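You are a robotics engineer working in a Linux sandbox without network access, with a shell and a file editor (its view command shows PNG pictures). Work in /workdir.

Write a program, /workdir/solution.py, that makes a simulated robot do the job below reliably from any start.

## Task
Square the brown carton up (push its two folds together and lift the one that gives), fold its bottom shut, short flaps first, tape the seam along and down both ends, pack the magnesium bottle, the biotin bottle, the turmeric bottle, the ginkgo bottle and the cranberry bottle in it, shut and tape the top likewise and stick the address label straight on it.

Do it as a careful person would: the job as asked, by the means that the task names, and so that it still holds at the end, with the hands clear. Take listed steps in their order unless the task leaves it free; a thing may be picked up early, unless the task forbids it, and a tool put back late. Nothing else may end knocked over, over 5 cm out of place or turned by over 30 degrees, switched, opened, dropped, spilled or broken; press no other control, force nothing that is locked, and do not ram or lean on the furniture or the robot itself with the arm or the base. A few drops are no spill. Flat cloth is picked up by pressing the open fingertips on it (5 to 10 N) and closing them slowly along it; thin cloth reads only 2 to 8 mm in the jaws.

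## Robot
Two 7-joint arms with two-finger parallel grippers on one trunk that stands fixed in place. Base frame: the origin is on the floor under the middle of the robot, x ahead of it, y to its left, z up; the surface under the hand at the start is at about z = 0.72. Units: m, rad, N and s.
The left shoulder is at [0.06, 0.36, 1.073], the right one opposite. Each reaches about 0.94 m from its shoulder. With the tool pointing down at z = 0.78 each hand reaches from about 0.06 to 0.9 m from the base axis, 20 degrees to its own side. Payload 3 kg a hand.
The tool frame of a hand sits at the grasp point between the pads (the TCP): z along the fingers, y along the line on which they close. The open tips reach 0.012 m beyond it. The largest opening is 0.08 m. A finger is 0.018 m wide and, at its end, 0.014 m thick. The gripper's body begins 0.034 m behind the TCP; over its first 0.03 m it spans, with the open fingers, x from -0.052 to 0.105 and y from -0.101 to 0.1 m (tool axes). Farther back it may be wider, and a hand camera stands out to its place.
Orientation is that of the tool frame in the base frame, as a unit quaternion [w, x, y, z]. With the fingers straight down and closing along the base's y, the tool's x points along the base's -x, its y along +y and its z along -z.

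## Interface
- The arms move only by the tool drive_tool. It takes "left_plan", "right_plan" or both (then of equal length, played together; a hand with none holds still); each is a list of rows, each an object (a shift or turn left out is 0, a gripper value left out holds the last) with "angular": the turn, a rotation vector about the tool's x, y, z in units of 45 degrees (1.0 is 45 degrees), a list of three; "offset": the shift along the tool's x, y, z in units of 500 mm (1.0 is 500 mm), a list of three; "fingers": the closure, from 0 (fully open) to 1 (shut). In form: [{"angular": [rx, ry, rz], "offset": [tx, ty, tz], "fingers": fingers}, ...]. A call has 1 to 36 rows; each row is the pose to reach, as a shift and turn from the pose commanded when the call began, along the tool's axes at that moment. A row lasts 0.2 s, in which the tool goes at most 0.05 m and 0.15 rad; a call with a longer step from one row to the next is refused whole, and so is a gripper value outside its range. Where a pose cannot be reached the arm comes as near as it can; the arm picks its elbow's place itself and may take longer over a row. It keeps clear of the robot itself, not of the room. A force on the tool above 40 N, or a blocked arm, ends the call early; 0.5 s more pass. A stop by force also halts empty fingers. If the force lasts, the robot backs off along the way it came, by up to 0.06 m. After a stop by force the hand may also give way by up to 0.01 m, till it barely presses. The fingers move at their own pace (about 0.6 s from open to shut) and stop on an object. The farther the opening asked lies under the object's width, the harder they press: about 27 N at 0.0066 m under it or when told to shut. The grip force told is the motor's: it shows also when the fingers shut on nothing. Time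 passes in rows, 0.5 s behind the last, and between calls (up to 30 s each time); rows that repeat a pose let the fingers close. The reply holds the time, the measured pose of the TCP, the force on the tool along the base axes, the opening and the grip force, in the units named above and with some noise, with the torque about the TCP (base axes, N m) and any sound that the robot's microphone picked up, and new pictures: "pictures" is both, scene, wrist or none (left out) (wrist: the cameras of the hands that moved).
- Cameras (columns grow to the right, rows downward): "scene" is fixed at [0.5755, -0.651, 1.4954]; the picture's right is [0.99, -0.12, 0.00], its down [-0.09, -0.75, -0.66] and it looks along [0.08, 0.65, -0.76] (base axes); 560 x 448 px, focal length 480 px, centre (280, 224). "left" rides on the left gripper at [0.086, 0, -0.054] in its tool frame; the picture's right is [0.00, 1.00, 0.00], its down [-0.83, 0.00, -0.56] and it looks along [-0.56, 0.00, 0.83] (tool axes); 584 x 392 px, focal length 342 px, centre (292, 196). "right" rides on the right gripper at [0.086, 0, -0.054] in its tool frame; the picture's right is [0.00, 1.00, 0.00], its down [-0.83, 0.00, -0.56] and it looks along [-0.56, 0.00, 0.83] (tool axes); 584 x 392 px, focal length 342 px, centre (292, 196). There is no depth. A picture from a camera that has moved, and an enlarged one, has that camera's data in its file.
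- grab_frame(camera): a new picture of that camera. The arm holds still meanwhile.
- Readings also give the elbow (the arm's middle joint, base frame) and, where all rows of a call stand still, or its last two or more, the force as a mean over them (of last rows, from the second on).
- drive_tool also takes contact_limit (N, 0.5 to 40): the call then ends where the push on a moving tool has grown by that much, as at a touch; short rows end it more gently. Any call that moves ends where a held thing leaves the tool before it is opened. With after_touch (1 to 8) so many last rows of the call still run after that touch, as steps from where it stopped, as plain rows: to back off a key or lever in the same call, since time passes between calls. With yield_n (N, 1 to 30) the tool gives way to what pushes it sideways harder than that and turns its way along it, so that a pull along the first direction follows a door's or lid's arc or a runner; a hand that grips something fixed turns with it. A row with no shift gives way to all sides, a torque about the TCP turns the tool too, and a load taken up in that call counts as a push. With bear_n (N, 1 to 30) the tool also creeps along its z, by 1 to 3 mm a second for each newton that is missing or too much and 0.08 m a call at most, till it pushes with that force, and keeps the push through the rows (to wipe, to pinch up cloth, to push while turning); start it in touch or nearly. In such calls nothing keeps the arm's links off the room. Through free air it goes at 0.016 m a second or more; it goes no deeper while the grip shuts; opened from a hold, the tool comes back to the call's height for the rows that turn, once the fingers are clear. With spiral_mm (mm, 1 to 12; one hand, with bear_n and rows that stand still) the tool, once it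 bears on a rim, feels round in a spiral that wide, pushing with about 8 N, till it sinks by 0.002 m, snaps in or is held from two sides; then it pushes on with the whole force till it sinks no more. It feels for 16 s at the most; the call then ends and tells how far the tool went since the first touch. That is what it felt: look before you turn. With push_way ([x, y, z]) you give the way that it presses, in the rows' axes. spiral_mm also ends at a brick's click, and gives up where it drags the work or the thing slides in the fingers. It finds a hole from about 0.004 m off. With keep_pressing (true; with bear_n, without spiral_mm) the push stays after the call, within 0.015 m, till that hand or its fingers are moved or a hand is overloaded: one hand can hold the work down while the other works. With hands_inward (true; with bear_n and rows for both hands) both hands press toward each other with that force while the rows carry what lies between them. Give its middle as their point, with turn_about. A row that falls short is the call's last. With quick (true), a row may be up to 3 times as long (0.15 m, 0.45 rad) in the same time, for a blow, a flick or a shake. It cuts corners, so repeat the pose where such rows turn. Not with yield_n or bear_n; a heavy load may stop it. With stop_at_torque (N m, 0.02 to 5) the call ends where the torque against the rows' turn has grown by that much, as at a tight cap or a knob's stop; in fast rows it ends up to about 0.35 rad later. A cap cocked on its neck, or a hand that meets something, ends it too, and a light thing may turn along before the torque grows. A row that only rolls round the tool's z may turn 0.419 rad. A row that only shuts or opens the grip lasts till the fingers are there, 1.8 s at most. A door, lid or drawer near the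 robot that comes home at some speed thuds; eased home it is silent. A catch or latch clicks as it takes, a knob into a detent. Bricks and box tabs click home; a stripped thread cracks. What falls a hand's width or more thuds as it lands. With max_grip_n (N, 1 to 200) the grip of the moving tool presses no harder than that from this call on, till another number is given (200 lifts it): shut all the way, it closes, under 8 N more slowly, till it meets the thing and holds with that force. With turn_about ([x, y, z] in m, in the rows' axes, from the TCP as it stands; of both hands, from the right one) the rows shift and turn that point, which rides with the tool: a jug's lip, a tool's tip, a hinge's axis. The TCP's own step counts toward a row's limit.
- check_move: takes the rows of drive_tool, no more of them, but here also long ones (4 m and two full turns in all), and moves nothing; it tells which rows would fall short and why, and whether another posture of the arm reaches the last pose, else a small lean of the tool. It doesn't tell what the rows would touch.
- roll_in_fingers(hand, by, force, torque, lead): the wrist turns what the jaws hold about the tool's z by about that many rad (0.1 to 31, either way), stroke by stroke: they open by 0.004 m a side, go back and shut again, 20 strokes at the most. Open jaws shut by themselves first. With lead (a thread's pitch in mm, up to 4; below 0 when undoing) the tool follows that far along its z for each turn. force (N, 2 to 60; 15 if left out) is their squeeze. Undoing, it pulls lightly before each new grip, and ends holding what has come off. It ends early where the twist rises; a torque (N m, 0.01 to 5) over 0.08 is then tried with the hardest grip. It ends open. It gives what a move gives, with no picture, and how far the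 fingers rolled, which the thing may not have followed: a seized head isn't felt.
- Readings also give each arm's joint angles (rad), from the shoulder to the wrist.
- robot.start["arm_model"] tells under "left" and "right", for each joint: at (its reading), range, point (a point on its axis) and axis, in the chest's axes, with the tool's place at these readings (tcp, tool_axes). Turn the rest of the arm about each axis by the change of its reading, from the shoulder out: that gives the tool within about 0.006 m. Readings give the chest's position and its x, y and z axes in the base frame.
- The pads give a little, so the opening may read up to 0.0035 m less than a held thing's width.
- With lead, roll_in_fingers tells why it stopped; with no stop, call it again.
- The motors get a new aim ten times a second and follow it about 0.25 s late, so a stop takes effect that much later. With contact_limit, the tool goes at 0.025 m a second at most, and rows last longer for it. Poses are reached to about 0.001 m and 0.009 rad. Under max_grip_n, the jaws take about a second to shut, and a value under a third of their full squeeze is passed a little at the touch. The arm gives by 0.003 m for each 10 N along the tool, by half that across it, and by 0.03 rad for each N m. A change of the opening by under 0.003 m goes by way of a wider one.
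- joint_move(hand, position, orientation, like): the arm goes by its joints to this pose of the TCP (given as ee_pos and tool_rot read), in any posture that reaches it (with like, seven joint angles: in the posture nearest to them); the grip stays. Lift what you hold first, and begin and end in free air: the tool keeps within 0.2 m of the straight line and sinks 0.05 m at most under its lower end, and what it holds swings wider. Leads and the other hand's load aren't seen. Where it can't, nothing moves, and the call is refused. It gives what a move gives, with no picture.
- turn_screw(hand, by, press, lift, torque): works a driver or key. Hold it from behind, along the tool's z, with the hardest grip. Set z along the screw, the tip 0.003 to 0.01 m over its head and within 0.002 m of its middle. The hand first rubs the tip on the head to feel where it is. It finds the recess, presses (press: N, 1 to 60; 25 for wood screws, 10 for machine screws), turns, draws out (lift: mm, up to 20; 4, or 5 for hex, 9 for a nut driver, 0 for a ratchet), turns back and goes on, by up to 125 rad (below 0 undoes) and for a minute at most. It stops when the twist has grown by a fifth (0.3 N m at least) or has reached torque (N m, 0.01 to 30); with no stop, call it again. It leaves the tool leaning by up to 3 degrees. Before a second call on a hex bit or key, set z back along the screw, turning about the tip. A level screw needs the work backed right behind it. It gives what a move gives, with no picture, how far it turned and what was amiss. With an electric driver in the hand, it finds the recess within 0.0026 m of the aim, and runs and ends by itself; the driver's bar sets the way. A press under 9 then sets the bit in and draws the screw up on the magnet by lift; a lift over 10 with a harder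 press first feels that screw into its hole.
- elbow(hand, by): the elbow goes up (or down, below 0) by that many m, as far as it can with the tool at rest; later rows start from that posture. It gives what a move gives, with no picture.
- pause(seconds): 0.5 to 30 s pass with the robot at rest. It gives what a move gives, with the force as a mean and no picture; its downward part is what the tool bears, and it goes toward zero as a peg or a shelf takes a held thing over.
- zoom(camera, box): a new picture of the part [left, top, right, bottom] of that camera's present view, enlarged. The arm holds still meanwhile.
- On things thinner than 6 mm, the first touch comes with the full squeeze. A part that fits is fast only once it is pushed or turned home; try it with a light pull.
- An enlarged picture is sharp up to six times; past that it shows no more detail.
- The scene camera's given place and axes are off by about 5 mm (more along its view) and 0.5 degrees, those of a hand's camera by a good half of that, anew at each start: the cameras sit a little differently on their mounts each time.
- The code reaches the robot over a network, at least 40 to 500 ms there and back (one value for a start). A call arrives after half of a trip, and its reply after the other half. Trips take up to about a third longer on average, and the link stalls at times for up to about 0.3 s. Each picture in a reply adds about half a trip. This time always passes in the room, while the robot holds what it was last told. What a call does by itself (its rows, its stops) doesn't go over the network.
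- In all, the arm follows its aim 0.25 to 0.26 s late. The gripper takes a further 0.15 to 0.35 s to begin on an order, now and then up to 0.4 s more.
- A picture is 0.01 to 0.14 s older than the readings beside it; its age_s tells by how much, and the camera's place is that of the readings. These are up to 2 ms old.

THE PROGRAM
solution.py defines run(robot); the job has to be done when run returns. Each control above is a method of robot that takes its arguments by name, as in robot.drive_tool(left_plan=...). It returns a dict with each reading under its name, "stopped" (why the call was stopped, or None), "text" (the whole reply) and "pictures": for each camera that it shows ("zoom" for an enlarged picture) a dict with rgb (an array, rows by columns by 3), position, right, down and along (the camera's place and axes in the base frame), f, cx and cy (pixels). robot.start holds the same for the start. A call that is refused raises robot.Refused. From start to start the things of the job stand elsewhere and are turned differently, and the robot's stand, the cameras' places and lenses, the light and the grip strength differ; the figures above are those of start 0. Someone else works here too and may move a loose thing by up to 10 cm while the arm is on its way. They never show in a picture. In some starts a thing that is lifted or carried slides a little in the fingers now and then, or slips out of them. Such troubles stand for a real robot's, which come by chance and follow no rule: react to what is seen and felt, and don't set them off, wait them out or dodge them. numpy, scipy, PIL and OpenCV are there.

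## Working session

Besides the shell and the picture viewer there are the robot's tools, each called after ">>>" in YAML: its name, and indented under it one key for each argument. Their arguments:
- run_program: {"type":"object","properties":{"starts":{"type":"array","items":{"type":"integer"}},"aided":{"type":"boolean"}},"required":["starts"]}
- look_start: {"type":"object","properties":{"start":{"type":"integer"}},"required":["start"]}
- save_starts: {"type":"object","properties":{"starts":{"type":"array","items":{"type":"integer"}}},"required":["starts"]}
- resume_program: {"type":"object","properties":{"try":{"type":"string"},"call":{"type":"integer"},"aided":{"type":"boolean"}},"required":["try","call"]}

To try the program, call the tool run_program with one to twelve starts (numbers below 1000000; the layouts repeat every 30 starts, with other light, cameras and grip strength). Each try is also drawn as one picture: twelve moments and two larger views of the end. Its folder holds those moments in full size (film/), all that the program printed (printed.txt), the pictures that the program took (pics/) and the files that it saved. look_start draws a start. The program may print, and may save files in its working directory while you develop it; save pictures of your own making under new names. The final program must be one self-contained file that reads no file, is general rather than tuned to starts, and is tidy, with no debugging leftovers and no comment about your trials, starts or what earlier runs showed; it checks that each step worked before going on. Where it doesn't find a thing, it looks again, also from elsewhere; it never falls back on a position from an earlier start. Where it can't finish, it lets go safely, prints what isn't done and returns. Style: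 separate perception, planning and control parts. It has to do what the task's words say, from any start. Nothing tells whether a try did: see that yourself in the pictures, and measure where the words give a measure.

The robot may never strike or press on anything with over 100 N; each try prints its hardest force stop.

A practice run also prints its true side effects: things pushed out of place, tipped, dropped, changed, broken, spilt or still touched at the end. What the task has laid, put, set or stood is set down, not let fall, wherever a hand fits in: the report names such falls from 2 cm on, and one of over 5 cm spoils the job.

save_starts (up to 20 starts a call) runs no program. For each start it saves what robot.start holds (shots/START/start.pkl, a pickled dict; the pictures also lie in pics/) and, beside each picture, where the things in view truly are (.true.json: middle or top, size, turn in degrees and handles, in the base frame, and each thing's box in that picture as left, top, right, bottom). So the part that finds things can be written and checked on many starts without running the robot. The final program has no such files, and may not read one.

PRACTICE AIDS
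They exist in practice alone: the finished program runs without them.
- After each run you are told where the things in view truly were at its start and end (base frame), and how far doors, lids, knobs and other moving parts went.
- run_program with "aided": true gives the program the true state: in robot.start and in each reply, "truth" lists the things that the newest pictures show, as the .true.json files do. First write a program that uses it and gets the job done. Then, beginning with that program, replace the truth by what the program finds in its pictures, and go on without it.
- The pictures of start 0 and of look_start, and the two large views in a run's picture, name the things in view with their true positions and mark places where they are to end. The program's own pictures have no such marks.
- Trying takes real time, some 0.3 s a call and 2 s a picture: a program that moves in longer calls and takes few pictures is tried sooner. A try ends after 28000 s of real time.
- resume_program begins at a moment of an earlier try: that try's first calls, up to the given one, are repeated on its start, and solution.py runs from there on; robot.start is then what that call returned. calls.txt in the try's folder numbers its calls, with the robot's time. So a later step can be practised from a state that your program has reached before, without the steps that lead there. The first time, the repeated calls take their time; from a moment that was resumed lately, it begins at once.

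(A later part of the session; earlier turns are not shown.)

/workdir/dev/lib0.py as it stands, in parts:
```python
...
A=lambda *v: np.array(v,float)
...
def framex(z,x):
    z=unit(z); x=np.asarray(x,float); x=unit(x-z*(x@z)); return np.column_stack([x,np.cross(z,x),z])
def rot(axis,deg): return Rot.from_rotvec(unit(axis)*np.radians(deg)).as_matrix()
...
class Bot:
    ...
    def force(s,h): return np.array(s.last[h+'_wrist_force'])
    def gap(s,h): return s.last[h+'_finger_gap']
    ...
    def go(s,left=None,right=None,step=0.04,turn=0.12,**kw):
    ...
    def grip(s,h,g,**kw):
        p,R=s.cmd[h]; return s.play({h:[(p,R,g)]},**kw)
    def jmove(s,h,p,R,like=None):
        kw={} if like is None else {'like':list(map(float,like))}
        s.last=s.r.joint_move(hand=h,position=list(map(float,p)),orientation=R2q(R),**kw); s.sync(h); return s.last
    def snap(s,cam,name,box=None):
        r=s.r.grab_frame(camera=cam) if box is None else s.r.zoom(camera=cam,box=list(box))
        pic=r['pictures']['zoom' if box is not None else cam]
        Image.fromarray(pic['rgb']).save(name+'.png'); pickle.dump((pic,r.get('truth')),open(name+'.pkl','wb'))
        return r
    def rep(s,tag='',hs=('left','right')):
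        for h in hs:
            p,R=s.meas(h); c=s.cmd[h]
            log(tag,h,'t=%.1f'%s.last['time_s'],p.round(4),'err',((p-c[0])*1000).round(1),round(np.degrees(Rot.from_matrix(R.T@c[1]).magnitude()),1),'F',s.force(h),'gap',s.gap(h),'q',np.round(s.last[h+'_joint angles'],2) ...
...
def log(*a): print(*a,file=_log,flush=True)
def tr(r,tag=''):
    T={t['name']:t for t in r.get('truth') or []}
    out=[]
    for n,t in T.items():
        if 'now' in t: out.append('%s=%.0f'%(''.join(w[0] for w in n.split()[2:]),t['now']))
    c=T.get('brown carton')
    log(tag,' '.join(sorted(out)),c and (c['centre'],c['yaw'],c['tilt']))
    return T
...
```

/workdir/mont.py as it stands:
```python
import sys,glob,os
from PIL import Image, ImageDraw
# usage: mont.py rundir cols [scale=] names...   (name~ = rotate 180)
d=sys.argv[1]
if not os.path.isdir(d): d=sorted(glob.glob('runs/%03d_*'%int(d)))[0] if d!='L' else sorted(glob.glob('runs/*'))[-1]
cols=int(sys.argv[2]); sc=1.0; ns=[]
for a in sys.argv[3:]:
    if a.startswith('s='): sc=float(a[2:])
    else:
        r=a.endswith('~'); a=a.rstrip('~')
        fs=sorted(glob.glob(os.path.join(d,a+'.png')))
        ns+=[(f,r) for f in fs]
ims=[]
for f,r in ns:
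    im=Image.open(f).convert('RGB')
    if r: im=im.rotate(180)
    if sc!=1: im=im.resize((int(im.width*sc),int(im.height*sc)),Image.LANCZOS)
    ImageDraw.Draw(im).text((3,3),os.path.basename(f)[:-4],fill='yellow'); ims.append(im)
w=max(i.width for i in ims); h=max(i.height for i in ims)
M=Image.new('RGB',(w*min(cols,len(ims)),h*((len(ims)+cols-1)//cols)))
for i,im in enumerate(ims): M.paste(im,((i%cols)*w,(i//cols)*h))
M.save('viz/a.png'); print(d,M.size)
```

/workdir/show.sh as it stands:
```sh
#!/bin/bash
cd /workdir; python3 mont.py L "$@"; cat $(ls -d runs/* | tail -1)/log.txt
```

>>> resume_program:
  try: "runs/023_start18"
  call: 89
  aided: true

```text
start 18: the program ran to its end; ended at 197 s after 11 calls; force stops 0; side effects: order carton back bottom is still touched; order carton front bottom is still touched; picture: runs/025_start18/film.png
truly, at the start (base frame, m): brown carton middle [0.735, -0.06, 0.722], turned -90.0 degrees; magnesium bottle middle [0.625, 0.125, 0.764], turned -80.0 degrees; brown carton inside top [0.685, -0.06, 0.798], turned -90.0 degrees; biotin bottle middle [0.655, 0.21, 0.758], turned -105.0 degrees; turmeric bottle middle [0.715, 0.125, 0.763], turned -65.0 degrees; ginkgo bottle middle [0.755, 0.21, 0.761], turned -90.0 degrees; cranberry bottle middle [0.805, 0.125, 0.762], turned -98.0 degrees; address label middle [0.93, 0.165, 0.795], turned -90.0 degrees; brown carton back bottom flap middle [0.641, -0.21, 0.731], turned to 0.0 degrees (shut 90.0, open 0.0); brown carton front bottom flap middle [0.641, -0.06, 0.722], turned to 0.0 degrees (shut 90.0, open 0.0); brown carton left bottom flap middle [0.645, -0.03, 0.728], turned to 0.0 degrees (shut 90.0, open 0.0); brown carton back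 wall middle [0.735, -0.21, 0.731], turned to 178.0 degrees (shut 90.0, open 0.0); brown carton right wall middle [0.735, -0.24, 0.724], turned to 2.0 degrees (shut 90.0, open 0.0); brown carton left wall middle [0.735, -0.03, 0.728], turned to 2.0 degrees (shut 90.0, open 0.0); display hook middle [0.721, 0.363, 0.755], turned -90.0 degrees; stand post middle [0.815, 0.375, 0.809], turned -90.0 degrees
truly, at the end (base frame, m): brown carton middle [0.674, -0.025, 0.851], turned 179.0 degrees; magnesium bottle middle [0.625, 0.125, 0.764], turned -80.0 degrees; brown carton inside top [0.672, -0.101, 0.901], turned 179.0 degrees; biotin bottle middle [0.655, 0.21, 0.758], turned -105.0 degrees; turmeric bottle middle [0.715, 0.125, 0.763], turned -65.0 degrees; ginkgo bottle middle [0.755, 0.21, 0.761], turned -90.0 degrees; cranberry bottle middle [0.805, 0.125, 0.762], turned -98.0 degrees; address label middle [0.93, 0.165, 0.795], turned -90.0 degrees; brown carton front bottom flap middle [0.673, -0.028, 0.945], turned to 5.7 degrees (shut 90.0, open 0.0); brown carton back bottom flap middle [0.67, -0.175, 0.945], turned to 5.7 degrees (shut 90.0, open 0.0); brown carton back wall middle [0.67, -0.178, 0.851], turned to 90.1 degrees (shut 90.0, open 0.0); brown carton left bottom flap middle [0.745, -0.103, 0.921], turned to 61.6 degrees (shut 90.0, open 0.0); brown carton right bottom flap middle [0.599, -0.1, 0.921], turned to 61.4 degrees (shut 90.0, open 0.0); brown carton left wall middle [0.779, -0.104, 0.851], turned to 89.9 degrees (shut 90.0, open 0.0); brown carton right wall middle [0.565, -0.099, 0.851], turned to 89.9 degrees (shut 90.0, open 0.0); brown carton front top flap middle [0.673, -0.025, 0.758], turned to 0.6 degrees (shut 90.0, open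 0.0)
truly, parts that move: brown carton back bottom flap turns from 90 (shut) to 0 (open) degrees: 0 at the start, -1.1 to 5.7 on the way, 5.7 at the end; brown carton front bottom flap turns from 90 (shut) to 0 (open) degrees: 0 at the start, -0.1 to 5.7 on the way, 5.7 at the end; brown carton left bottom flap turns from 90 (shut) to 0 (open) degrees: 0 at the start, 0 to 61.6 on the way, 61.6 at the end; brown carton back wall turns from 90 (shut) to 0 (open) degrees: 178 at the start, 90.1 to 178 on the way, 90.1 at the end; brown carton right wall turns from 90 (shut) to 0 (open) degrees: 2 at the start, 2 to 89.9 on the way, 89.9 at the end; brown carton left wall turns from 90 (shut) to 0 (open) degrees: 2 at the start, 2 to 89.9 on the way, 89.9 at the end; brown carton right bottom flap turns from 90 (shut) to 0 (open) degrees: 60.9 at the start, 60.9 to 61.4 on the way, 61.4 at the end; brown carton front top flap turns from 90 (shut) to 0 (open) degrees: 1.2 at the start, 0.6 to 1.2 on the way, 0.6 at the end
```

```bash
cd /workdir; ./show.sh 3 s=0.9 s1 s2 | cut -c1-200; tail -1 $(ls -d runs/* | tail -1)/calls.txt
```

```text
runs/025_start18 (1008, 403)
 left t=186.7 [0.6687 0.0695 1.0128] err [-2.3 -1.5  0.5] 0.1 F [-0.2 -0.5  0. ] gap 0.0701 q [-0.03  0.42  0.32  1.86  1.17  0.98  1.07]
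 right t=186.7 [ 0.6701 -0.2701  1.0138] err [-0.9 -0.1  1.5] 0.5 F [-0.4 -0.8  0. ] gap 0.0701 q [-0.55  0.41  0.5   1.89  0.93  1.2   1.  ]
 bbf=-1 bw=93 fbf=-0 ftf=1 lbf=61 lw=87 rbf=61 rw=87 ([0.671, -0.021, 0.851], -180.0, 90)
top5 bbf=2 bw=92 fbf=2 ftf=1 lbf=61 lw=88 rbf=61 rw=88 ([0.671, -0.024, 0.852], 180.0, 90)
[-1.9  2.6 -1.2] [ 1.1 -1.7 -0.1]
top10 bbf=5 bw=90 fbf=5 ftf=1 lbf=62 lw=90 rbf=61 rw=90 ([0.67, -0.025, 0.852], 179.0, 90)
[-3.5  6.7  1.6] [ 4.1 -5.7  0.2]
top15 bbf=6 bw=90 fbf=6 ftf=1 lbf=62 lw=90 rbf=61 rw=90 ([0.671, -0.024, 0.851], 179.0, 90)
[-5.3 14.5  1. ] [  4.4 -15.8   0.3]
top20 bbf=6 bw=90 fbf=6 ftf=1 lbf=62 lw=90 rbf=61 rw=90 ([0.672, -0.024, 0.851], 179.0, 90)
[-6.1 23.3  2.7] [  4.2 -22.9   2.7]
top25 bbf=6 bw=90 fbf=6 ftf=1 lbf=62 lw=90 rbf=61 rw=90 ([0.674, -0.025, 0.851], 179.0, 90)
[-9.4 30.6  7.1] [  7.1 -29.8   3.9]
100 196.7 s grab_frame
```

```bash
cd /workdir; cat > dev/e1.py <<'EOF'
S={'left':1,'right':-1}
def main(b):
    c=A(0.677,-0.1215,0.907); a=Y
    def hand(h,e,rho,tau=14):
        z=-S[h]*a; r=np.radians(rho); t=np.radians(tau)
        x=Z*np.cos(r)-e*np.sin(r); w=e*np.cos(r)+Z*np.sin(r)
        return framex(z*np.cos(t)-x*np.sin(t),x),w
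    def inner(h,e,rho,g,K):
        R,w=hand(h,e,rho); return (K-R@A(-0.009,0,0.012)+(g/2+0.014)*w,R,g)
    def outer(h,e,rho,g,M):
        R,w=hand(h,e,rho); return (M-R@A(-0.009,0,0.012)-(g/2)*w,R,g)
    def shortpt(h,e,al,r=0.033,d=0.056):
        t=np.radians(al)
        return c+e*(0.0768-d)+S[h]*a*(0.1068-r*np.sin(t)+0.0034*np.cos(t))+Z*(-0.004+r*np.cos(t)+0.0034*np.sin(t))
    def st(tag): tr(b.last,tag); log('    ',b.force('left'),b.force('right'),b.gap('left'))
    e=X
    b.go(left=(A(0.58,0.15,1.1),),right=(A(0.55,-0.38,1.1),))
    for h in S:
        p,R,g=inner(h,e,30,0.08,shortpt(h,e,0))
        b.jmove(h,A(0.64,c[1]+S[h]*0.26,1.08),R,like=[0.08,0.46,0.17,1.82,1.38,1.12,0.94] if h=='left' else [-0.65,0.51,0.53,1.82,0.99,1.34,0.93])
    b.go(**{h:[inner(h,e,30,0.08,shortpt(h,e,0)+S[h]*a*k) for k in (0.05,0.015)] for h in S}); b.rep(); tr(b.snap('scene','s0'))
    for lo,hi in ((0,30),(30,60),(60,93)):
        b.go(**{h:[inner(h,e,30,0.08,shortpt(h,e,al)) for al in np.linspace(lo,hi,4)] for h in S},step=0.006); st('short%d'%hi)
    b.snap('scene','s1')
    for lo,hi in ((0.08,0.056),(0.056,0.04),(0.04,0.024)):
        b.go(**{h:[inner(h,e,30,g,shortpt(h,e,93)) for g in np.arange(lo-0.004,hi-0.001,-0.004)] for h in S}); st('close%.3f'%hi)
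    b.snap('scene','s2')
    M={}
    for h in S:
        R,w=hand(h,e,30); M[h]=b.cmd[h][0]+R@A(-0.009,0,0.012)+0.012*w
    b.go(**{h:[outer(h,e,rho,g,M[h]) for rho,g in zip(np.linspace(30,0,11)[1:],np.linspace(0.024,0.06,11)[1:])] for h in S}); st('roll')
    def longpt(h,be,r=0.036):
        t=np.radians(be); return c+a*((M[h]-c)@a)+e*(0.0768-r*np.sin(t)+0.0034*np.cos(t))+Z*(r*np.cos(t)+0.0034*np.sin(t))
    log((M['left']-c).round(4))
    b.go(**{h:[outer(h,e,0,0.06,longpt(h,be,0.028)) for be in (65,75,85,92)] for h in S},step=0.005); st('long')
    b.snap('scene','s3')
    b.go(**{h:[outer(h,e,0,0.06,longpt(h,be,0.028)) for be in (75,50,25)]+[outer(h,e,0,0.06,longpt(h,25,0.028)+S[h]*a*0.06)] for h in S},step=0.01); st('free')
    b.snap('scene','s4')
EOF
cat dev/lib0.py dev/e1.py > solution.py
```

```text
(no output)
```

>>> resume_program:
  try: "runs/020_start18"
  call: 55
  aided: true

```text
start 18: the program ran to its end; ended at 137 s after 18 calls; force stops 0; side effects: none; picture: runs/026_start18/film.png
truly, at the start (base frame, m): brown carton middle [0.735, -0.06, 0.722], turned -90.0 degrees; magnesium bottle middle [0.625, 0.125, 0.764], turned -80.0 degrees; brown carton inside top [0.685, -0.06, 0.798], turned -90.0 degrees; biotin bottle middle [0.655, 0.21, 0.758], turned -105.0 degrees; turmeric bottle middle [0.715, 0.125, 0.763], turned -65.0 degrees; ginkgo bottle middle [0.755, 0.21, 0.761], turned -90.0 degrees; cranberry bottle middle [0.805, 0.125, 0.762], turned -98.0 degrees; address label middle [0.93, 0.165, 0.795], turned -90.0 degrees; brown carton back bottom flap middle [0.641, -0.21, 0.731], turned to 0.0 degrees (shut 90.0, open 0.0); brown carton front bottom flap middle [0.641, -0.06, 0.722], turned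 to 0.0 degrees (shut 90.0, open 0.0); brown carton left bottom flap middle [0.645, -0.03, 0.728], turned to 0.0 degrees (shut 90.0, open 0.0); brown carton back wall middle [0.735, -0.21, 0.731], turned to 178.0 degrees (shut 90.0, open 0.0); brown carton right wall middle [0.735, -0.24, 0.724], turned to 2.0 degrees (shut 90.0, open 0.0); brown carton left wall middle [0.735, -0.03, 0.728], turned to 2.0 degrees (shut 90.0, open 0.0); display hook middle [0.721, 0.363, 0.755], turned -90.0 degrees; stand post middle [0.815, 0.375, 0.809], turned -90.0 degrees
truly, at the end (base frame, m): brown carton middle [0.54, -0.126, 0.847], turned -90.0 degrees; magnesium bottle middle [0.625, 0.125, 0.764], turned -80.0 degrees; brown carton inside top [0.616, -0.126, 0.899], turned -90.0 degrees; biotin bottle middle [0.655, 0.21, 0.758], turned -105.0 degrees; turmeric bottle middle [0.715, 0.125, 0.763], turned -65.0 degrees; ginkgo bottle middle [0.755, 0.21, 0.761], turned -90.0 degrees; cranberry bottle middle [0.805, 0.125, 0.762], turned -98.0 degrees; address label middle [0.93, 0.165, 0.795], turned -90.0 degrees; brown carton right bottom flap middle [0.615, -0.201, 0.921], turned to 59.4 degrees (shut 90.0, open 0.0); brown carton left bottom flap middle [0.615, -0.049, 0.926], turned to 48.6 degrees (shut 90.0, open 0.0); brown carton back bottom flap middle [0.689, -0.128, 0.945], turned to 4.4 degrees (shut 90.0, open 0.0); brown carton right wall middle [0.617, -0.234, 0.849], turned to 89.5 degrees (shut 90.0, open 0.0); brown carton left wall middle [0.618, -0.02, 0.849], turned to 89.5 degrees (shut 90.0, open 0.0); brown carton back wall middle [0.694, -0.128, 0.851], turned to 90.5 degrees (shut 90.0, open 0.0); brown carton right top flap middle [0.619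, -0.234, 0.76], turned to -0.0 degrees (shut 90.0, open 0.0); brown carton left top flap middle [0.62, -0.02, 0.76], turned to 0.2 degrees (shut 90.0, open 0.0)
truly, parts that move: brown carton back bottom flap turns from 90 (shut) to 0 (open) degrees: 0 at the start, -1.8 to 19.7 on the way, 4.4 at the end; brown carton front bottom flap turns from 90 (shut) to 0 (open) degrees: 0 at the start, -1.6 to 0 on the way, -1.2 at the end; brown carton left bottom flap turns from 90 (shut) to 0 (open) degrees: 0 at the start, 0 to 81 on the way, 48.6 at the end; brown carton back wall turns from 90 (shut) to 0 (open) degrees: 178 at the start, 90.5 to 178 on the way, 90.5 at the end; brown carton right wall turns from 90 (shut) to 0 (open) degrees: 2 at the start, 2 to 89.5 on the way, 89.5 at the end; brown carton left wall turns from 90 (shut) to 0 (open) degrees: 2 at the start, 2 to 89.5 on the way, 89.5 at the end; brown carton right bottom flap turns from 90 (shut) to 0 (open) degrees: -0 at the start, -0 to 83.7 on the way, 59.4 at the end; brown carton right top flap turns from 90 (shut) to 0 (open) degrees: -0 at the start, -0 to -0 on the way, -0 at the end
```

```bash
cd /workdir; ./show.sh 3 s=0.9 s1 s2 s4 | cut -c1-200; tail -1 $(ls -d runs/* | tail -1)/calls.txt
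```

```text
runs/026_start18 (1512, 403)
 left t=115.6 [0.7389 0.0144 0.9722] err [ 0.2  1.2 -0.9] 0.1 F [-0.9 -0.1  0.1] gap 0.0798 q [-0.07  0.76  0.45  1.59  1.44  0.94  0.34]
 right t=115.6 [ 0.738  -0.2548  0.9723] err [-0.7  1.4 -0.8] 0.3 F [ 0.9  0.1 -0.5] gap 0.08 q [-0.57  0.73  0.56  1.69  1.13  1.19  0.36]
 bbf=0 bw=95 fbf=-0 lbf=0 lw=85 rbf=-0 rtf=-0 rw=85 ([0.6, -0.115, 0.851], -90.0, 90)
short30 bbf=0 bw=95 fbf=-0 lbf=20 ltf=0 lw=85 rbf=17 rw=85 ([0.601, -0.112, 0.851], -91.0, 90)
     [0.4 6.6 1.1] [-0.3 -6.6  1.8] 0.0798
short60 bbf=-1 bw=94 fbf=-1 lbf=49 ltf=0 lw=86 rbf=47 rw=86 ([0.601, -0.112, 0.851], -91.0, 90)
     [-0.6  6.3  4.9] [ 1.3 -4.5  6.8] 0.0798
short93 bbf=-2 bw=93 fbf=-2 lbf=77 ltf=0 lw=87 rbf=78 rw=87 ([0.601, -0.114, 0.851], -91.0, 90)
     [0.6 3.4 7.5] [ 0.6 -3.3  9. ] 0.0797
close0.056 bbf=8 bw=92 fbf=-1 lbf=81 ltf=0 lw=88 rbf=80 rtf=-0 rw=88 ([0.601, -0.118, 0.851], -91.0, 90)
     [3.7 1.1 8.3] [-1.9 -1.6  8.7] 0.0566
close0.040 bbf=19 bw=91 fbf=-1 lbf=81 ltf=0 lw=89 rbf=84 rtf=-0 rw=89 ([0.596, -0.12, 0.851], -91.0, 90)
     [ 1.3  0.4 10.1] [ 0.3 -0.8  7.1] 0.0408
close0.024 bbf=20 bw=91 fbf=-1 lbf=80 ltf=0 lw=89 rbf=84 rtf=-0 rw=89 ([0.581, -0.121, 0.851], -90.0, 90)
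     [1.6 0.5 8.6] [ 2.3 -1.5  5.5] 0.025
roll bbf=5 btf=-0 bw=91 fbf=-1 lbf=57 ltf=0 lw=89 rbf=64 rtf=-0 rw=89 ([0.54, -0.125, 0.849], -90.0, 89)
     [-0.1 -0.4  1.2] [-1.3 -0.6  0.3] 0.0598
[0.0537 0.0737 0.0167]
long bbf=5 btf=0 bw=91 fbf=-1 lbf=77 ltf=0 lw=89 rbf=81 rtf=-0 rw=89 ([0.54, -0.125, 0.847], -90.0, 88)
     [0.8 1.1 5. ] [0.2 0.  2.7] 0.0599
free bbf=4 btf=0 bw=90 fbf=-1 lbf=49 ltf=0 lw=90 rbf=59 rtf=-0 rw=90 ([0.54, -0.126, 0.847], -90.0, 88)
     [0.2 0.1 0.2] [ 0.3 -0.5 -0.5] 0.0599
73 136.4 s grab_frame
```

View /workdir/viz/a.png

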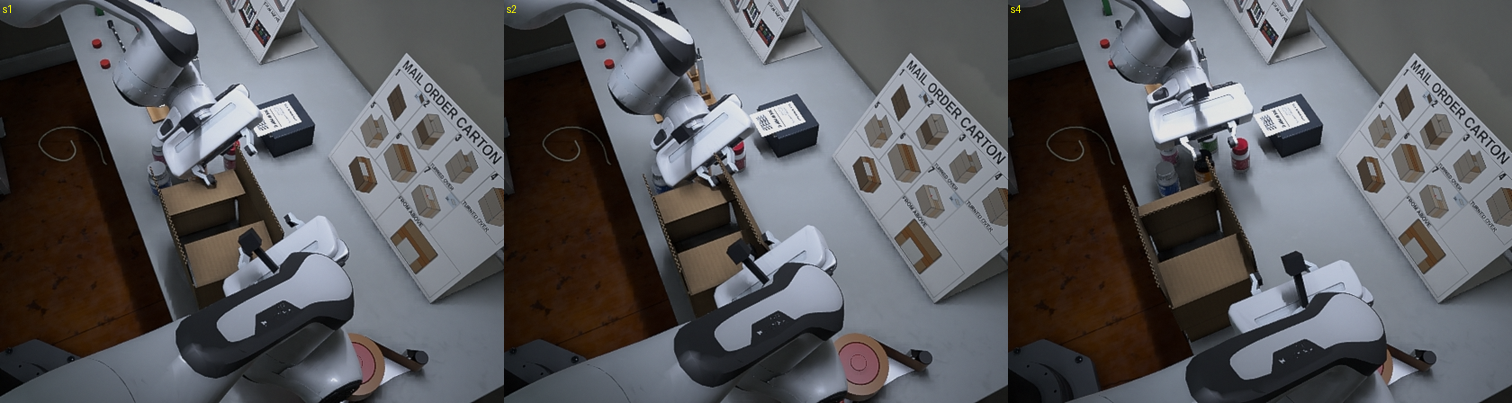

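```bash
cd /workdir; sed -n 56,66p runs/026_start18/calls.txt | tr '\n' ';'; python3 - <<'EOF'
s=open('dev/e1.py').read()
i=s.index("    b.go(left=(A(0.58,0.15,1.1),)"); j=s.index("    for lo,hi in ((0.08,0.056)")
s=s[:i]+"""    b.rep()
    dz=0
    for k in range(3):
        dz+=0.003
        b.go(**{h:inner(h,e,30,0.08,shortpt(h,e,93)-dz*Z) for h in S},step=0.003); st('dz%.3f'%dz); b.rep('',['left'])
    _sp=shortpt
    shortpt=lambda h,e,al:_sp(h,e,al)-dz*Z
"""+s[j:]
s=s.replace("    M={}\n","    M={}\n    if b.last['truth'] and tr(b.last)['brown carton back bottom flap']['now']<40: return\n")
open('dev/e2.py','w').write(s)
EOF
cat dev/lib0.py dev/e2.py > solution.py
```

```text
56 107.4 s drive_tool;57 110.5 s joint_move;58 113.5 s joint_move;59 115.6 s drive_tool;60 115.9 s grab_frame;61 118.1 s drive_tool;62 119.7 s drive_tool;63 121.8 s drive_tool;64 122.2 s grab_frame;65 124.4 s drive_tool;66 126.0 s drive_tool;
```

>>> resume_program:
  try: "runs/026_start18"
  call: 64
  aided: true

```text
start 18: the program ran to its end; ended at 140 s after 12 calls; force stops 0; side effects: none; picture: runs/027_start18/film.png
truly, at the start (base frame, m): brown carton middle [0.735, -0.06, 0.722], turned -90.0 degrees; magnesium bottle middle [0.625, 0.125, 0.764], turned -80.0 degrees; brown carton inside top [0.685, -0.06, 0.798], turned -90.0 degrees; biotin bottle middle [0.655, 0.21, 0.758], turned -105.0 degrees; turmeric bottle middle [0.715, 0.125, 0.763], turned -65.0 degrees; ginkgo bottle middle [0.755, 0.21, 0.761], turned -90.0 degrees; cranberry bottle middle [0.805, 0.125, 0.762], turned -98.0 degrees; address label middle [0.93, 0.165, 0.795], turned -90.0 degrees; brown carton back bottom flap middle [0.641, -0.21, 0.731], turned to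 0.0 degrees (shut 90.0, open 0.0); brown carton front bottom flap middle [0.641, -0.06, 0.722], turned to 0.0 degrees (shut 90.0, open 0.0); brown carton left bottom flap middle [0.645, -0.03, 0.728], turned to 0.0 degrees (shut 90.0, open 0.0); brown carton back wall middle [0.735, -0.21, 0.731], turned to 178.0 degrees (shut 90.0, open 0.0); brown carton right wall middle [0.735, -0.24, 0.724], turned to 2.0 degrees (shut 90.0, open 0.0); brown carton left wall middle [0.735, -0.03, 0.728], turned to 2.0 degrees (shut 90.0, open 0.0); display hook middle [0.721, 0.363, 0.755], turned -90.0 degrees; stand post middle [0.815, 0.375, 0.809], turned -90.0 degrees
truly, at the end (base frame, m): brown carton middle [0.558, -0.119, 0.851], turned -90.0 degrees; magnesium bottle middle [0.625, 0.125, 0.764], turned -80.0 degrees; brown carton inside top [0.635, -0.119, 0.901], turned -90.0 degrees; biotin bottle middle [0.655, 0.21, 0.758], turned -105.0 degrees; turmeric bottle middle [0.715, 0.125, 0.763], turned -65.0 degrees; ginkgo bottle middle [0.755, 0.21, 0.761], turned -90.0 degrees; cranberry bottle middle [0.805, 0.125, 0.762], turned -98.0 degrees; address label middle [0.93, 0.165, 0.795], turned -90.0 degrees; brown carton right bottom flap middle [0.636, -0.191, 0.905], turned to 87.9 degrees (shut 90.0, open 0.0); brown carton left bottom flap middle [0.633, -0.053, 0.911], turned to 78.4 degrees (shut 90.0, open 0.0); brown carton left wall middle [0.635, -0.015, 0.851], turned to 87.7 degrees (shut 90.0, open 0.0); brown carton right wall middle [0.635, -0.229, 0.851], turned to 87.7 degrees (shut 90.0, open 0.0); brown carton back bottom flap middle [0.696, -0.125, 0.942], turned to 24.3 degrees (shut 90.0, open 0.0); brown carton back wall middle [0.712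, -0.125, 0.851], turned to 92.3 degrees (shut 90.0, open 0.0); brown carton left top flap middle [0.635, -0.015, 0.761], turned to -0.1 degrees (shut 90.0, open 0.0); brown carton right top flap middle [0.634, -0.229, 0.761], turned to 0.4 degrees (shut 90.0, open 0.0)
truly, parts that move: brown carton back bottom flap turns from 90 (shut) to 0 (open) degrees: 0 at the start, -1.8 to 54.4 on the way, 24.3 at the end; brown carton front bottom flap turns from 90 (shut) to 0 (open) degrees: 0 at the start, -1.6 to 0 on the way, -1.3 at the end; brown carton left bottom flap turns from 90 (shut) to 0 (open) degrees: 0 at the start, 0 to 92.3 on the way, 78.4 at the end; brown carton back wall turns from 90 (shut) to 0 (open) degrees: 178 at the start, 92.3 to 178 on the way, 92.3 at the end; brown carton right wall turns from 90 (shut) to 0 (open) degrees: 2 at the start, 2 to 87.7 on the way, 87.7 at the end; brown carton left wall turns from 90 (shut) to 0 (open) degrees: 2 at the start, 2 to 87.7 on the way, 87.7 at the end; brown carton right bottom flap turns from 90 (shut) to 0 (open) degrees: -0 at the start, -0 to 92.5 on the way, 87.9 at the end; brown carton right top flap turns from 90 (shut) to 0 (open) degrees: -0 at the start, -0 to 0.4 on the way, 0.4 at the end
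```

```bash
cd /workdir; ./show.sh 3 s=0.9 s2 s3 s4 | cut -c1-200; tail -1 $(ls -d runs/* | tail -1)/calls.txt
```

```text
runs/027_start18 (1512, 403)
 left t=122.2 [ 0.7393 -0.0365  0.9468] err [0. 0. 0.] 0.0 F [-0.1  3.8  7. ] gap 0.0794 q [0.02 0.86 0.46 1.48 1.45 0.87 0.34]
 right t=122.2 [ 0.7388 -0.2055  0.9457] err [0. 0. 0.] 0.0 F [ 0.4 -2.7  9.6] gap 0.0794 q [-0.5   0.78  0.58  1.68  1.16  1.11  0.33]
dz0.003 bbf=-2 bw=93 fbf=-2 lbf=90 ltf=0 lw=87 rbf=91 rtf=-0 rw=87 ([0.601, -0.114, 0.851], -92.0, 90)
     [ 2.1  5.3 11.7] [-1.7 -2.6 15.1] 0.0792
 left t=123.7 [ 0.7396 -0.0376  0.9403] err [0.9 0.8 1.6] 0.4 F [ 2.1  5.3 11.7] gap 0.0792 q [0.02 0.87 0.46 1.48 1.46 0.85 0.33]
dz0.006 bbf=-2 bw=93 fbf=-2 lbf=91 ltf=0 lw=87 rbf=91 rtf=-0 rw=87 ([0.601, -0.114, 0.851], -92.0, 90)
     [ 2.9  4.8 17.6] [-0.9 -3.5 20.4] 0.0788
 left t=124.6 [ 0.7399 -0.0378  0.9398] err [1.2 0.6 4.1] 0.7 F [ 2.9  4.8 17.6] gap 0.0788 q [0.03 0.87 0.46 1.48 1.45 0.85 0.34]
dz0.009 bbf=-2 bw=93 fbf=-2 lbf=91 ltf=0 lw=87 rbf=92 rtf=-0 rw=87 ([0.602, -0.114, 0.851], -91.0, 90)
     [ 3.1  4.8 22.2] [-3.  -2.4 22.4] 0.0783
 left t=125.6 [ 0.7404 -0.0379  0.9393] err [1.7 0.5 6.6] 0.9 F [ 3.1  4.8 22.2] gap 0.0783 q [0.03 0.87 0.46 1.47 1.44 0.85 0.34]
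close0.056 bbf=11 bw=93 fbf=-1 lbf=92 ltf=0 lw=87 rbf=92 rtf=-0 rw=87 ([0.602, -0.115, 0.851], -91.0, 90)
     [ 1.2  5.4 24.2] [-1.2 -4.  25.7] 0.0551
close0.040 bbf=27 bw=93 fbf=-1 lbf=92 ltf=0 lw=87 rbf=92 rtf=-0 rw=87 ([0.601, -0.116, 0.851], -91.0, 90)
     [ 4.4  4.7 24.1] [-3.8 -3.7 26. ] 0.04
close0.024 bbf=54 bw=93 fbf=-1 lbf=92 ltf=0 lw=87 rbf=92 rtf=-0 rw=87 ([0.597, -0.116, 0.851], -91.0, 90)
     [ 3.7  4.3 23.8] [-3.2 -3.3 29.2] 0.0237
 bbf=54 bw=93 fbf=-1 lbf=92 ltf=0 lw=87 rbf=92 rtf=-0 rw=87 ([0.597, -0.116, 0.851], -91.0, 90)
roll bbf=26 btf=-3 bw=92 fbf=-1 lbf=80 ltf=-0 rbf=88 rtf=0 rw=88 ([0.556, -0.119, 0.851], -90.0, 90)
     [1.  0.1 3.2] [0.6 0.7 0.7] 0.0598
[0.0537 0.0737 0.0077]
long bbf=24 btf=-2 bw=92 fbf=-1 lbf=88 ltf=-0 rbf=88 rtf=0 rw=88 ([0.557, -0.119, 0.851], -90.0, 90)
     [ 0.5 -1.6  4.6] [-0.6 -0.7  3.3] 0.0598
free bbf=24 btf=-2 bw=92 fbf=-1 lbf=78 ltf=-0 lw=88 rbf=88 rtf=0 rw=88 ([0.558, -0.119, 0.851], -90.0, 90)
     [0.  0.6 0.7] [-0.6  0.9 -0.5] 0.0599
76 139.7 s grab_frame
```

```bash
cd /workdir; cat > dev/e1.py <<'EOF'
S={'left':1,'right':-1}
def main(b):
    c=A(0.677,-0.1215,0.907); a=Y
    def hand(h,e,rho,tau=14):
        z=-S[h]*a; r=np.radians(rho); t=np.radians(tau)
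        x=Z*np.cos(r)-e*np.sin(r); w=e*np.cos(r)+Z*np.sin(r)
        return framex(z*np.cos(t)-x*np.sin(t),x),w
    def inner(h,e,rho,g,K):
        R,w=hand(h,e,rho); return (K-R@A(-0.009,0,0.012)+(g/2+0.014)*w,R,g)
    def outer(h,e,g,d,zm,zk):
        rho=np.degrees(np.arcsin((zm-zk)/(g+0.014)))
        M=c+e*(0.0768-d)+S[h]*a*0.074+Z*zm
        R,w=hand(h,e,rho); return (M-R@A(-0.009,0,0.012)-(g/2)*w,R,g)
    def K(h,e,z,d=0.056,r=0.033): return c+e*(0.0768-d)+S[h]*a*(0.1068-r)+Z*z
    def st(tag): tr(b.last,tag); log('    ',b.force('left'),b.force('right'),b.gap('left'))
    for e in (X,-X):
        if e[0]<0:
            T=tr(b.snap('scene','s3')); c[:2]=T['brown carton inside']['top'][:2]
            b.go(**{h:[inner(h,e,30,0.08,K(h,e,0.012,r=-0.03)),inner(h,e,30,0.08,K(h,e,0.012))] for h in S},step=0.02); st('in')
        zk=-0.009
        b.go(**{h:inner(h,e,30,0.08,K(h,e,zk)) for h in S},step=0.003); st('press')
        b.go(**{h:[inner(h,e,30,g,K(h,e,zk)) for g in np.arange(0.076,0.019,-0.004)] for h in S}); st('closed')
        d=0.056-0.034*np.cos(np.radians(30)); zm=0.017-0.0045
        b.go(**{h:outer(h,e,0.02,d,zm-0.002,-0.001) for h in S},step=0.002); st('hand over')
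        b.go(**{h:[outer(h,e,g,d,zm-0.003,0.000) for g in np.arange(0.024,0.061,0.004)] for h in S}); st('open')
        b.go(**{h:outer(h,e,0.06,d+0.005,-0.003,-0.002) for h in S},step=0.003); st('shut')
        b.snap('scene','s%d'%(e[0]+2))
        way=lambda h:[outer(h,e,0.06,0.032*np.sin(t),0.032*np.cos(t),0.032*np.cos(t)*0.4+0.002) for t in np.radians((75,55,35,20))]
        b.go(**{h:way(h)+[(way(h)[-1][0]+S[h]*a*0.065,)] for h in S},step=0.01); st('free')
    b.snap('scene','s4')
EOF
cat dev/lib0.py dev/e1.py > solution.py
```

```text
(no output)
```

>>> resume_program:
  try: "runs/026_start18"
  call: 64
  aided: true

```text
start 18: the program ran to its end; ended at 157 s after 17 calls; force stops 0; side effects: none; picture: runs/028_start18/film.png
truly, at the start (base frame, m): brown carton middle [0.735, -0.06, 0.722], turned -90.0 degrees; magnesium bottle middle [0.625, 0.125, 0.764], turned -80.0 degrees; brown carton inside top [0.685, -0.06, 0.798], turned -90.0 degrees; biotin bottle middle [0.655, 0.21, 0.758], turned -105.0 degrees; turmeric bottle middle [0.715, 0.125, 0.763], turned -65.0 degrees; ginkgo bottle middle [0.755, 0.21, 0.761], turned -90.0 degrees; cranberry bottle middle [0.805, 0.125, 0.762], turned -98.0 degrees; address label middle [0.93, 0.165, 0.795], turned -90.0 degrees; brown carton back bottom flap middle [0.641, -0.21, 0.731], turned to 0.0 degrees (shut 90.0, open 0.0); brown carton front bottom flap middle [0.641, -0.06, 0.722], turned to 0.0 degrees (shut 90.0, open 0.0); brown carton left bottom flap middle [0.645, -0.03, 0.728], turned to 0.0 degrees (shut 90.0, open 0.0); brown carton back wall middle [0.735, -0.21, 0.731], turned to 178.0 degrees (shut 90.0, open 0.0); brown carton right wall middle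 [0.735, -0.24, 0.724], turned to 2.0 degrees (shut 90.0, open 0.0); brown carton left wall middle [0.735, -0.03, 0.728], turned to 2.0 degrees (shut 90.0, open 0.0); display hook middle [0.721, 0.363, 0.755], turned -90.0 degrees; stand post middle [0.815, 0.375, 0.809], turned -90.0 degrees
truly, at the end (base frame, m): brown carton middle [0.592, -0.121, 0.851], turned -92.0 degrees; magnesium bottle middle [0.625, 0.125, 0.764], turned -80.0 degrees; brown carton inside top [0.668, -0.124, 0.901], turned -92.0 degrees; biotin bottle middle [0.655, 0.21, 0.758], turned -105.0 degrees; turmeric bottle middle [0.715, 0.125, 0.763], turned -65.0 degrees; ginkgo bottle middle [0.755, 0.21, 0.761], turned -90.0 degrees; cranberry bottle middle [0.805, 0.125, 0.762], turned -98.0 degrees; address label middle [0.93, 0.165, 0.795], turned -90.0 degrees; brown carton right bottom flap middle [0.666, -0.193, 0.907], turned to 83.9 degrees (shut 90.0, open 0.0); brown carton left bottom flap middle [0.671, -0.055, 0.907], turned to 84.3 degrees (shut 90.0, open 0.0); brown carton right wall middle [0.664, -0.231, 0.851], turned to 89.8 degrees (shut 90.0, open 0.0); brown carton left wall middle [0.673, -0.018, 0.851], turned to 89.8 degrees (shut 90.0, open 0.0); brown carton front bottom flap middle [0.61, -0.122, 0.941], turned to 28.0 degrees (shut 90.0, open 0.0); brown carton right top flap middle [0.664, -0.231, 0.762], turned to -0.0 degrees (shut 90.0, open 0.0); brown carton back bottom flap middle [0.728, -0.127, 0.941], turned to 26.1 degrees (shut 90.0, open 0.0); brown carton left top flap middle [0.673, -0.018, 0.762], turned to 0.0 degrees (shut 90.0, open 0.0)
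truly, parts that move: brown carton back bottom flap turns from 90 (shut) to 0 (open) degrees: 0 at the start, -1.8 to 60.5 on the way, 26.1 at the end; brown carton front bottom flap turns from 90 (shut) to 0 (open) degrees: 0 at the start, -1.6 to 58.9 on the way, 28 at the end; brown carton left bottom flap turns from 90 (shut) to 0 (open) degrees: 0 at the start, 0 to 96.7 on the way, 84.3 at the end; brown carton back wall turns from 90 (shut) to 0 (open) degrees: 178 at the start, 90.2 to 178 on the way, 90.2 at the end; brown carton right wall turns from 90 (shut) to 0 (open) degrees: 2 at the start, 2 to 89.8 on the way, 89.8 at the end; brown carton left wall turns from 90 (shut) to 0 (open) degrees: 2 at the start, 2 to 89.8 on the way, 89.8 at the end; brown carton right bottom flap turns from 90 (shut) to 0 (open) degrees: 78.4 at the start, 78.4 to 96 on the way, 83.9 at the end; brown carton left top flap turns from 90 (shut) to 0 (open) degrees: 0 at the start, 0 to 0 on the way, 0 at the end
```

```bash
cd /workdir; ./show.sh 3 s=0.9 s3 s1 s4 | cut -c1-200; tail -1 $(ls -d runs/* | tail -1)/calls.txt
```

```text
runs/028_start18 (1512, 403)
press bbf=-2 bw=93 fbf=-2 lbf=91 ltf=0 lw=87 rbf=92 rw=87 ([0.601, -0.114, 0.851], -92.0, 90)
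     [ 2.5  4.9 17.1] [-1.  -2.8 20.5] 0.0789
closed bbf=60 bw=93 fbf=-1 lbf=92 ltf=0 lw=87 rbf=92 rw=87 ([0.597, -0.115, 0.851], -91.0, 90)
     [ 2.9  4.5 19.3] [-1.8 -3.2 22.8] 0.0205
hand over bbf=55 bw=93 fbf=-1 lbf=86 lw=87 rbf=89 rtf=-0 rw=87 ([0.588, -0.115, 0.851], -91.0, 90)
     [ 0.7  3.2 11.8] [ 0.7 -1.3  7.2] 0.0201
open bbf=31 bw=93 fbf=-1 lbf=90 ltf=0 lw=87 rbf=90 rw=87 ([0.546, -0.115, 0.851], -92.0, 90)
     [-0.4  1.   3.2] [ 1.9 -0.3  3.3] 0.0595
shut bbf=31 bw=93 fbf=-1 lbf=95 ltf=0 lw=87 rbf=94 rw=87 ([0.542, -0.115, 0.851], -92.0, 90)
     [0.  0.4 4.2] [ 0.9 -0.6  3.9] 0.0595
free bbf=26 bw=92 lbf=79 ltf=0 lw=88 rbf=88 rtf=-0 rw=88 ([0.548, -0.12, 0.851], -91.0, 90)
     [-0.3 -0.5  0. ] [ 0.1 -0.6  0.4] 0.0598
 bbf=26 bw=92 lbf=79 ltf=0 lw=88 rbf=88 rtf=-0 rw=88 ([0.548, -0.12, 0.851], -91.0, 90)
in bbf=26 bw=92 fbf=-1 lbf=79 ltf=0 lw=88 rbf=88 rw=88 ([0.548, -0.12, 0.851], -91.0, 90)
     [ 0.5 -0.3 -0.4] [ 0.5 -0.1  0.5] 0.0799
press bbf=26 bw=92 fbf=-1 lbf=92 lw=88 rbf=93 rtf=-0 rw=88 ([0.55, -0.12, 0.851], -91.0, 90)
     [ 1.1 -1.8 19.7] [-1.9  1.  24.6] 0.0789
closed bbf=26 bw=92 fbf=58 lbf=92 ltf=0 lw=88 rbf=92 rw=88 ([0.56, -0.12, 0.85], -90.0, 90)
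     [ 3.5  1.6 24.5] [-2.6 -2.8 27. ] 0.0194
hand over bbf=26 bw=92 fbf=59 lbf=89 ltf=0 lw=88 rbf=88 rw=88 ([0.559, -0.12, 0.851], -90.0, 90)
     [ 0.6  0.  11.7] [-1.5 -4.  16.8] 0.0207
open bbf=26 bw=93 fbf=30 lbf=92 lw=87 rbf=91 rtf=-0 rw=87 ([0.592, -0.119, 0.851], -91.0, 90)
     [-1.6  0.5  4.5] [-0.3 -0.4  3.6] 0.0596
shut bbf=26 fbf=30 lbf=97 ltf=0 lw=88 rbf=96 rtf=-0 rw=88 ([0.594, -0.119, 0.851], -91.0, 90)
     [-1.  -1.2  4.5] [ 0.8 -0.3  3.8] 0.0596
free bbf=26 bw=90 fbf=28 lbf=84 ltf=0 lw=90 rbf=84 rtf=-0 rw=90 ([0.592, -0.121, 0.851], -92.0, 90)
     [-0.6  0.7 -0.2] [-0.3 -0.6 -0.2] 0.0597
81 156.8 s grab_frame
```

View /workdir/viz/a.png

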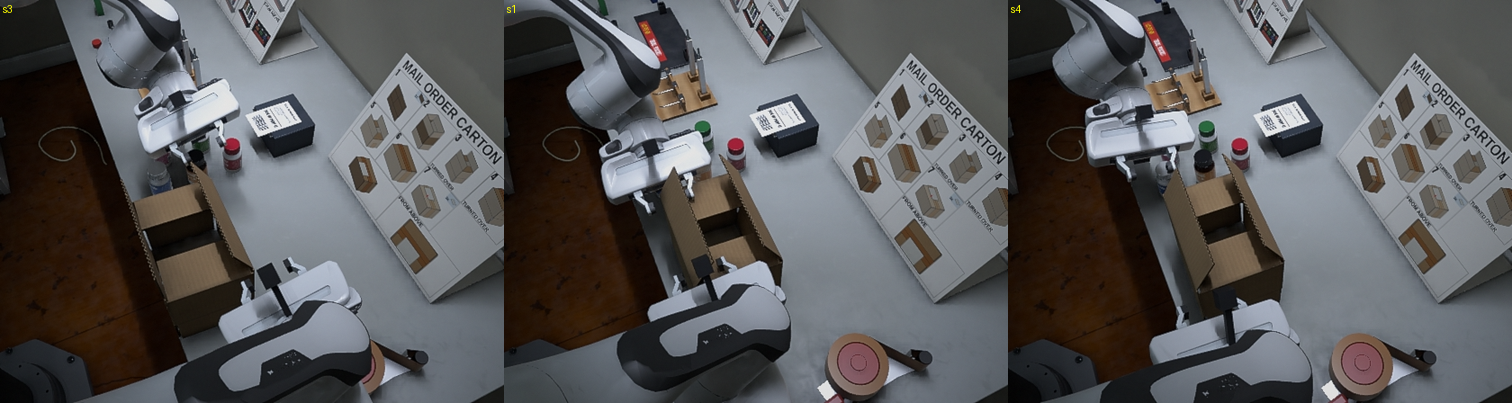

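```bash
cd /workdir; cat > dev/e1.py <<'EOF'
S={'left':1,'right':-1}
def main(b):
    c=A(0.668,-0.124,0.907); a=rot(Z,-2)@Y; n=rot(Z,-2)@X
    def hand(h,e,rho,tau=14):
        z=-S[h]*a; r=np.radians(rho); t=np.radians(tau)
        x=Z*np.cos(r)-e*np.sin(r); w=e*np.cos(r)+Z*np.sin(r)
        return framex(z*np.cos(t)-x*np.sin(t),x),w
    def inner(h,e,rho,g,K):
        R,w=hand(h,e,rho); return (K-R@A(-0.009,0,0.012)+(g/2+0.014)*w,R,g)
    def K(h,e,z,d=0.078,r=0.033): return c+e*(0.0768-d)+S[h]*a*(0.1068-r)+Z*z
    def st(tag): tr(b.last,tag); log('    ',b.force('left'),b.force('right'),b.gap('left'))
    for e in (-n,n):
        b.go(**{h:[inner(h,e,30,0.08,K(h,e,0.01,r=-0.03)),inner(h,e,30,0.08,K(h,e,0.01))] for h in S},step=0.02); st('in')
        zk=-0.009
        b.go(**{h:inner(h,e,30,0.08,K(h,e,zk)) for h in S},step=0.003); st('press')
        b.go(**{h:[inner(h,e,30,g,K(h,e,zk)) for g in np.arange(0.076,0.007,-0.004)] for h in S}); st('closed')
        b.go(**{h:[inner(h,e,30,g,K(h,e,zk)) for g in np.arange(0.012,0.081,0.004)] for h in S}); st('opened')
        b.go(**{h:[inner(h,e,30,0.08,K(h,e,0.01)),inner(h,e,30,0.08,K(h,e,0.01,r=-0.03))] for h in S},step=0.01); st('free')
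    T=tr(b.snap('scene','s0')); c[:2]=T['brown carton inside']['top'][:2]; be=T['brown carton back bottom flap']['now']; t=np.radians(be)
    b.go(right=(A(0.6,-0.42,1.0),))
    R,w=hand('left',n,be,5); P=c+n*(0.0768-0.055*np.sin(t))+Z*0.055*np.cos(t)+0.0017*w+a*(0.105-0.014)
    b.go(left=[(P+0.05*a,R,0.024),(P,R,0.024)]); b.grip('left',0); st('pinch')
    c2=A(0.655,-0.13,0.907)
    b.go(left=[(c+(c2-c)*k/92+rot(Z,k)@(P-c),rot(Z,k)@R) for k in np.linspace(0,92,10)]); b.rep('',['left']); st('turned')
    b.grip('left',0.024); b.go(left=(b.cmd['left'][0]-0.05*X,))
    T=tr(b.snap('scene','s1')); c[:2]=T['brown carton inside']['top'][:2]; log(c)
    R=framex(A(np.cos(0.3),0,-np.sin(0.3)),Z)
    tip=lambda z:(c+A(-0.105+0.04,0,z)-R@A(-0.009,0,0.012),R,0.08)
    b.go(left=[(b.cmd['left'][0]+0.04*Z,),tip(0.075)]); b.rep('',['left'])
    for z in (0.04,0.025,0.012,0.003,-0.002):
        b.go(left=tip(z),step=0.006); st('z%.3f'%z)
    b.snap('scene','s2')
EOF
cat dev/lib0.py dev/e1.py > solution.py
```

```text
(no output)
```

>>> resume_program:
  try: "runs/028_start18"
  call: 81
  aided: true

```text
start 18: the program ran to its end; ended at 199 s after 15 calls; force stops 0; side effects: order carton back bottom is still touched; picture: runs/029_start18/film.png
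truly, at the start (base frame, m): brown carton middle [0.735, -0.06, 0.722], turned -90.0 degrees; magnesium bottle middle [0.625, 0.125, 0.764], turned -80.0 degrees; brown carton inside top [0.685, -0.06, 0.798], turned -90.0 degrees; biotin bottle middle [0.655, 0.21, 0.758], turned -105.0 degrees; turmeric bottle middle [0.715, 0.125, 0.763], turned -65.0 degrees; ginkgo bottle middle [0.755, 0.21, 0.761], turned -90.0 degrees; cranberry bottle middle [0.805, 0.125, 0.762], turned -98.0 degrees; address label middle [0.93, 0.165, 0.795], turned -90.0 degrees; brown carton back bottom flap middle [0.641, -0.21, 0.731], turned to 0.0 degrees (shut 90.0, open 0.0); brown carton front bottom flap middle [0.641, -0.06, 0.722], turned to 0.0 degrees (shut 90.0, open 0.0); brown carton left bottom flap middle [0.645, -0.03, 0.728], turned to 0.0 degrees (shut 90.0, open 0.0); brown carton back wall middle [0.735, -0.21, 0.731], turned to 178.0 degrees (shut 90.0, open 0.0); brown carton right wall middle [0.735, -0.24, 0.724], turned to 2.0 degrees (shut 90.0, open 0.0); brown carton left wall middle [0.735, -0.03, 0.728], turned to 2.0 degrees (shut 90.0, open 0.0); display hook middle [0.721, 0.363, 0.755], turned -90.0 degrees; stand post middle [0.815, 0.375, 0.809], turned -90.0 degrees
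truly, at the end (base frame, m): brown carton middle [0.617, -0.181, 0.852], turned -45.0 degrees; magnesium bottle middle [0.625, 0.125, 0.764], turned -80.0 degrees; brown carton inside top [0.671, -0.126, 0.902], turned -45.0 degrees; biotin bottle middle [0.655, 0.21, 0.758], turned -105.0 degrees; turmeric bottle middle [0.715, 0.125, 0.763], turned -65.0 degrees; ginkgo bottle middle [0.755, 0.21, 0.761], turned -90.0 degrees; cranberry bottle middle [0.805, 0.125, 0.762], turned -98.0 degrees; address label middle [0.93, 0.165, 0.795], turned -90.0 degrees; brown carton left bottom flap middle [0.623, -0.078, 0.906], turned to 85.9 degrees (shut 90.0, open 0.0); brown carton back bottom flap middle [0.708, -0.09, 0.936], turned to 41.5 degrees (shut 90.0, open 0.0); brown carton front bottom flap middle [0.631, -0.166, 0.94], turned to 32.3 degrees (shut 90.0, open 0.0); brown carton back wall middle [0.726, -0.072, 0.852], turned to 90.2 degrees (shut 90.0, open 0.0); brown carton right bottom flap middle [0.72, -0.175, 0.907], turned to 86.2 degrees (shut 90.0, open 0.0); brown carton back top flap middle [0.727, -0.073, 0.758], turned to 0.3 degrees (shut 90.0, open 0.0); brown carton right wall middle [0.747, -0.202, 0.853], turned to 89.8 degrees (shut 90.0, open 0.0); brown carton front top flap middle [0.615, -0.184, 0.758], turned to -6.2 degrees (shut 90.0, open 0.0)
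truly, parts that move: brown carton back bottom flap turns from 90 (shut) to 0 (open) degrees: 0 at the start, -1.8 to 85.3 on the way, 41.5 at the end; brown carton front bottom flap turns from 90 (shut) to 0 (open) degrees: 0 at the start, -1.6 to 66.9 on the way, 32.3 at the end; brown carton left bottom flap turns from 90 (shut) to 0 (open) degrees: 0 at the start, 0 to 96.7 on the way, 85.9 at the end; brown carton back wall turns from 90 (shut) to 0 (open) degrees: 178 at the start, 90 to 178 on the way, 90.2 at the end; brown carton right wall turns from 90 (shut) to 0 (open) degrees: 2 at the start, 2 to 90 on the way, 89.8 at the end; brown carton left wall turns from 90 (shut) to 0 (open) degrees: 2 at the start, 2 to 90 on the way, 89.8 at the end; brown carton right bottom flap turns from 90 (shut) to 0 (open) degrees: 78.4 at the start, 78.4 to 96 on the way, 86.2 at the end; brown carton left top flap turns from 90 (shut) to 0 (open) degrees: 0 at the start, 0 to 0.2 on the way, 0.2 at the end
```

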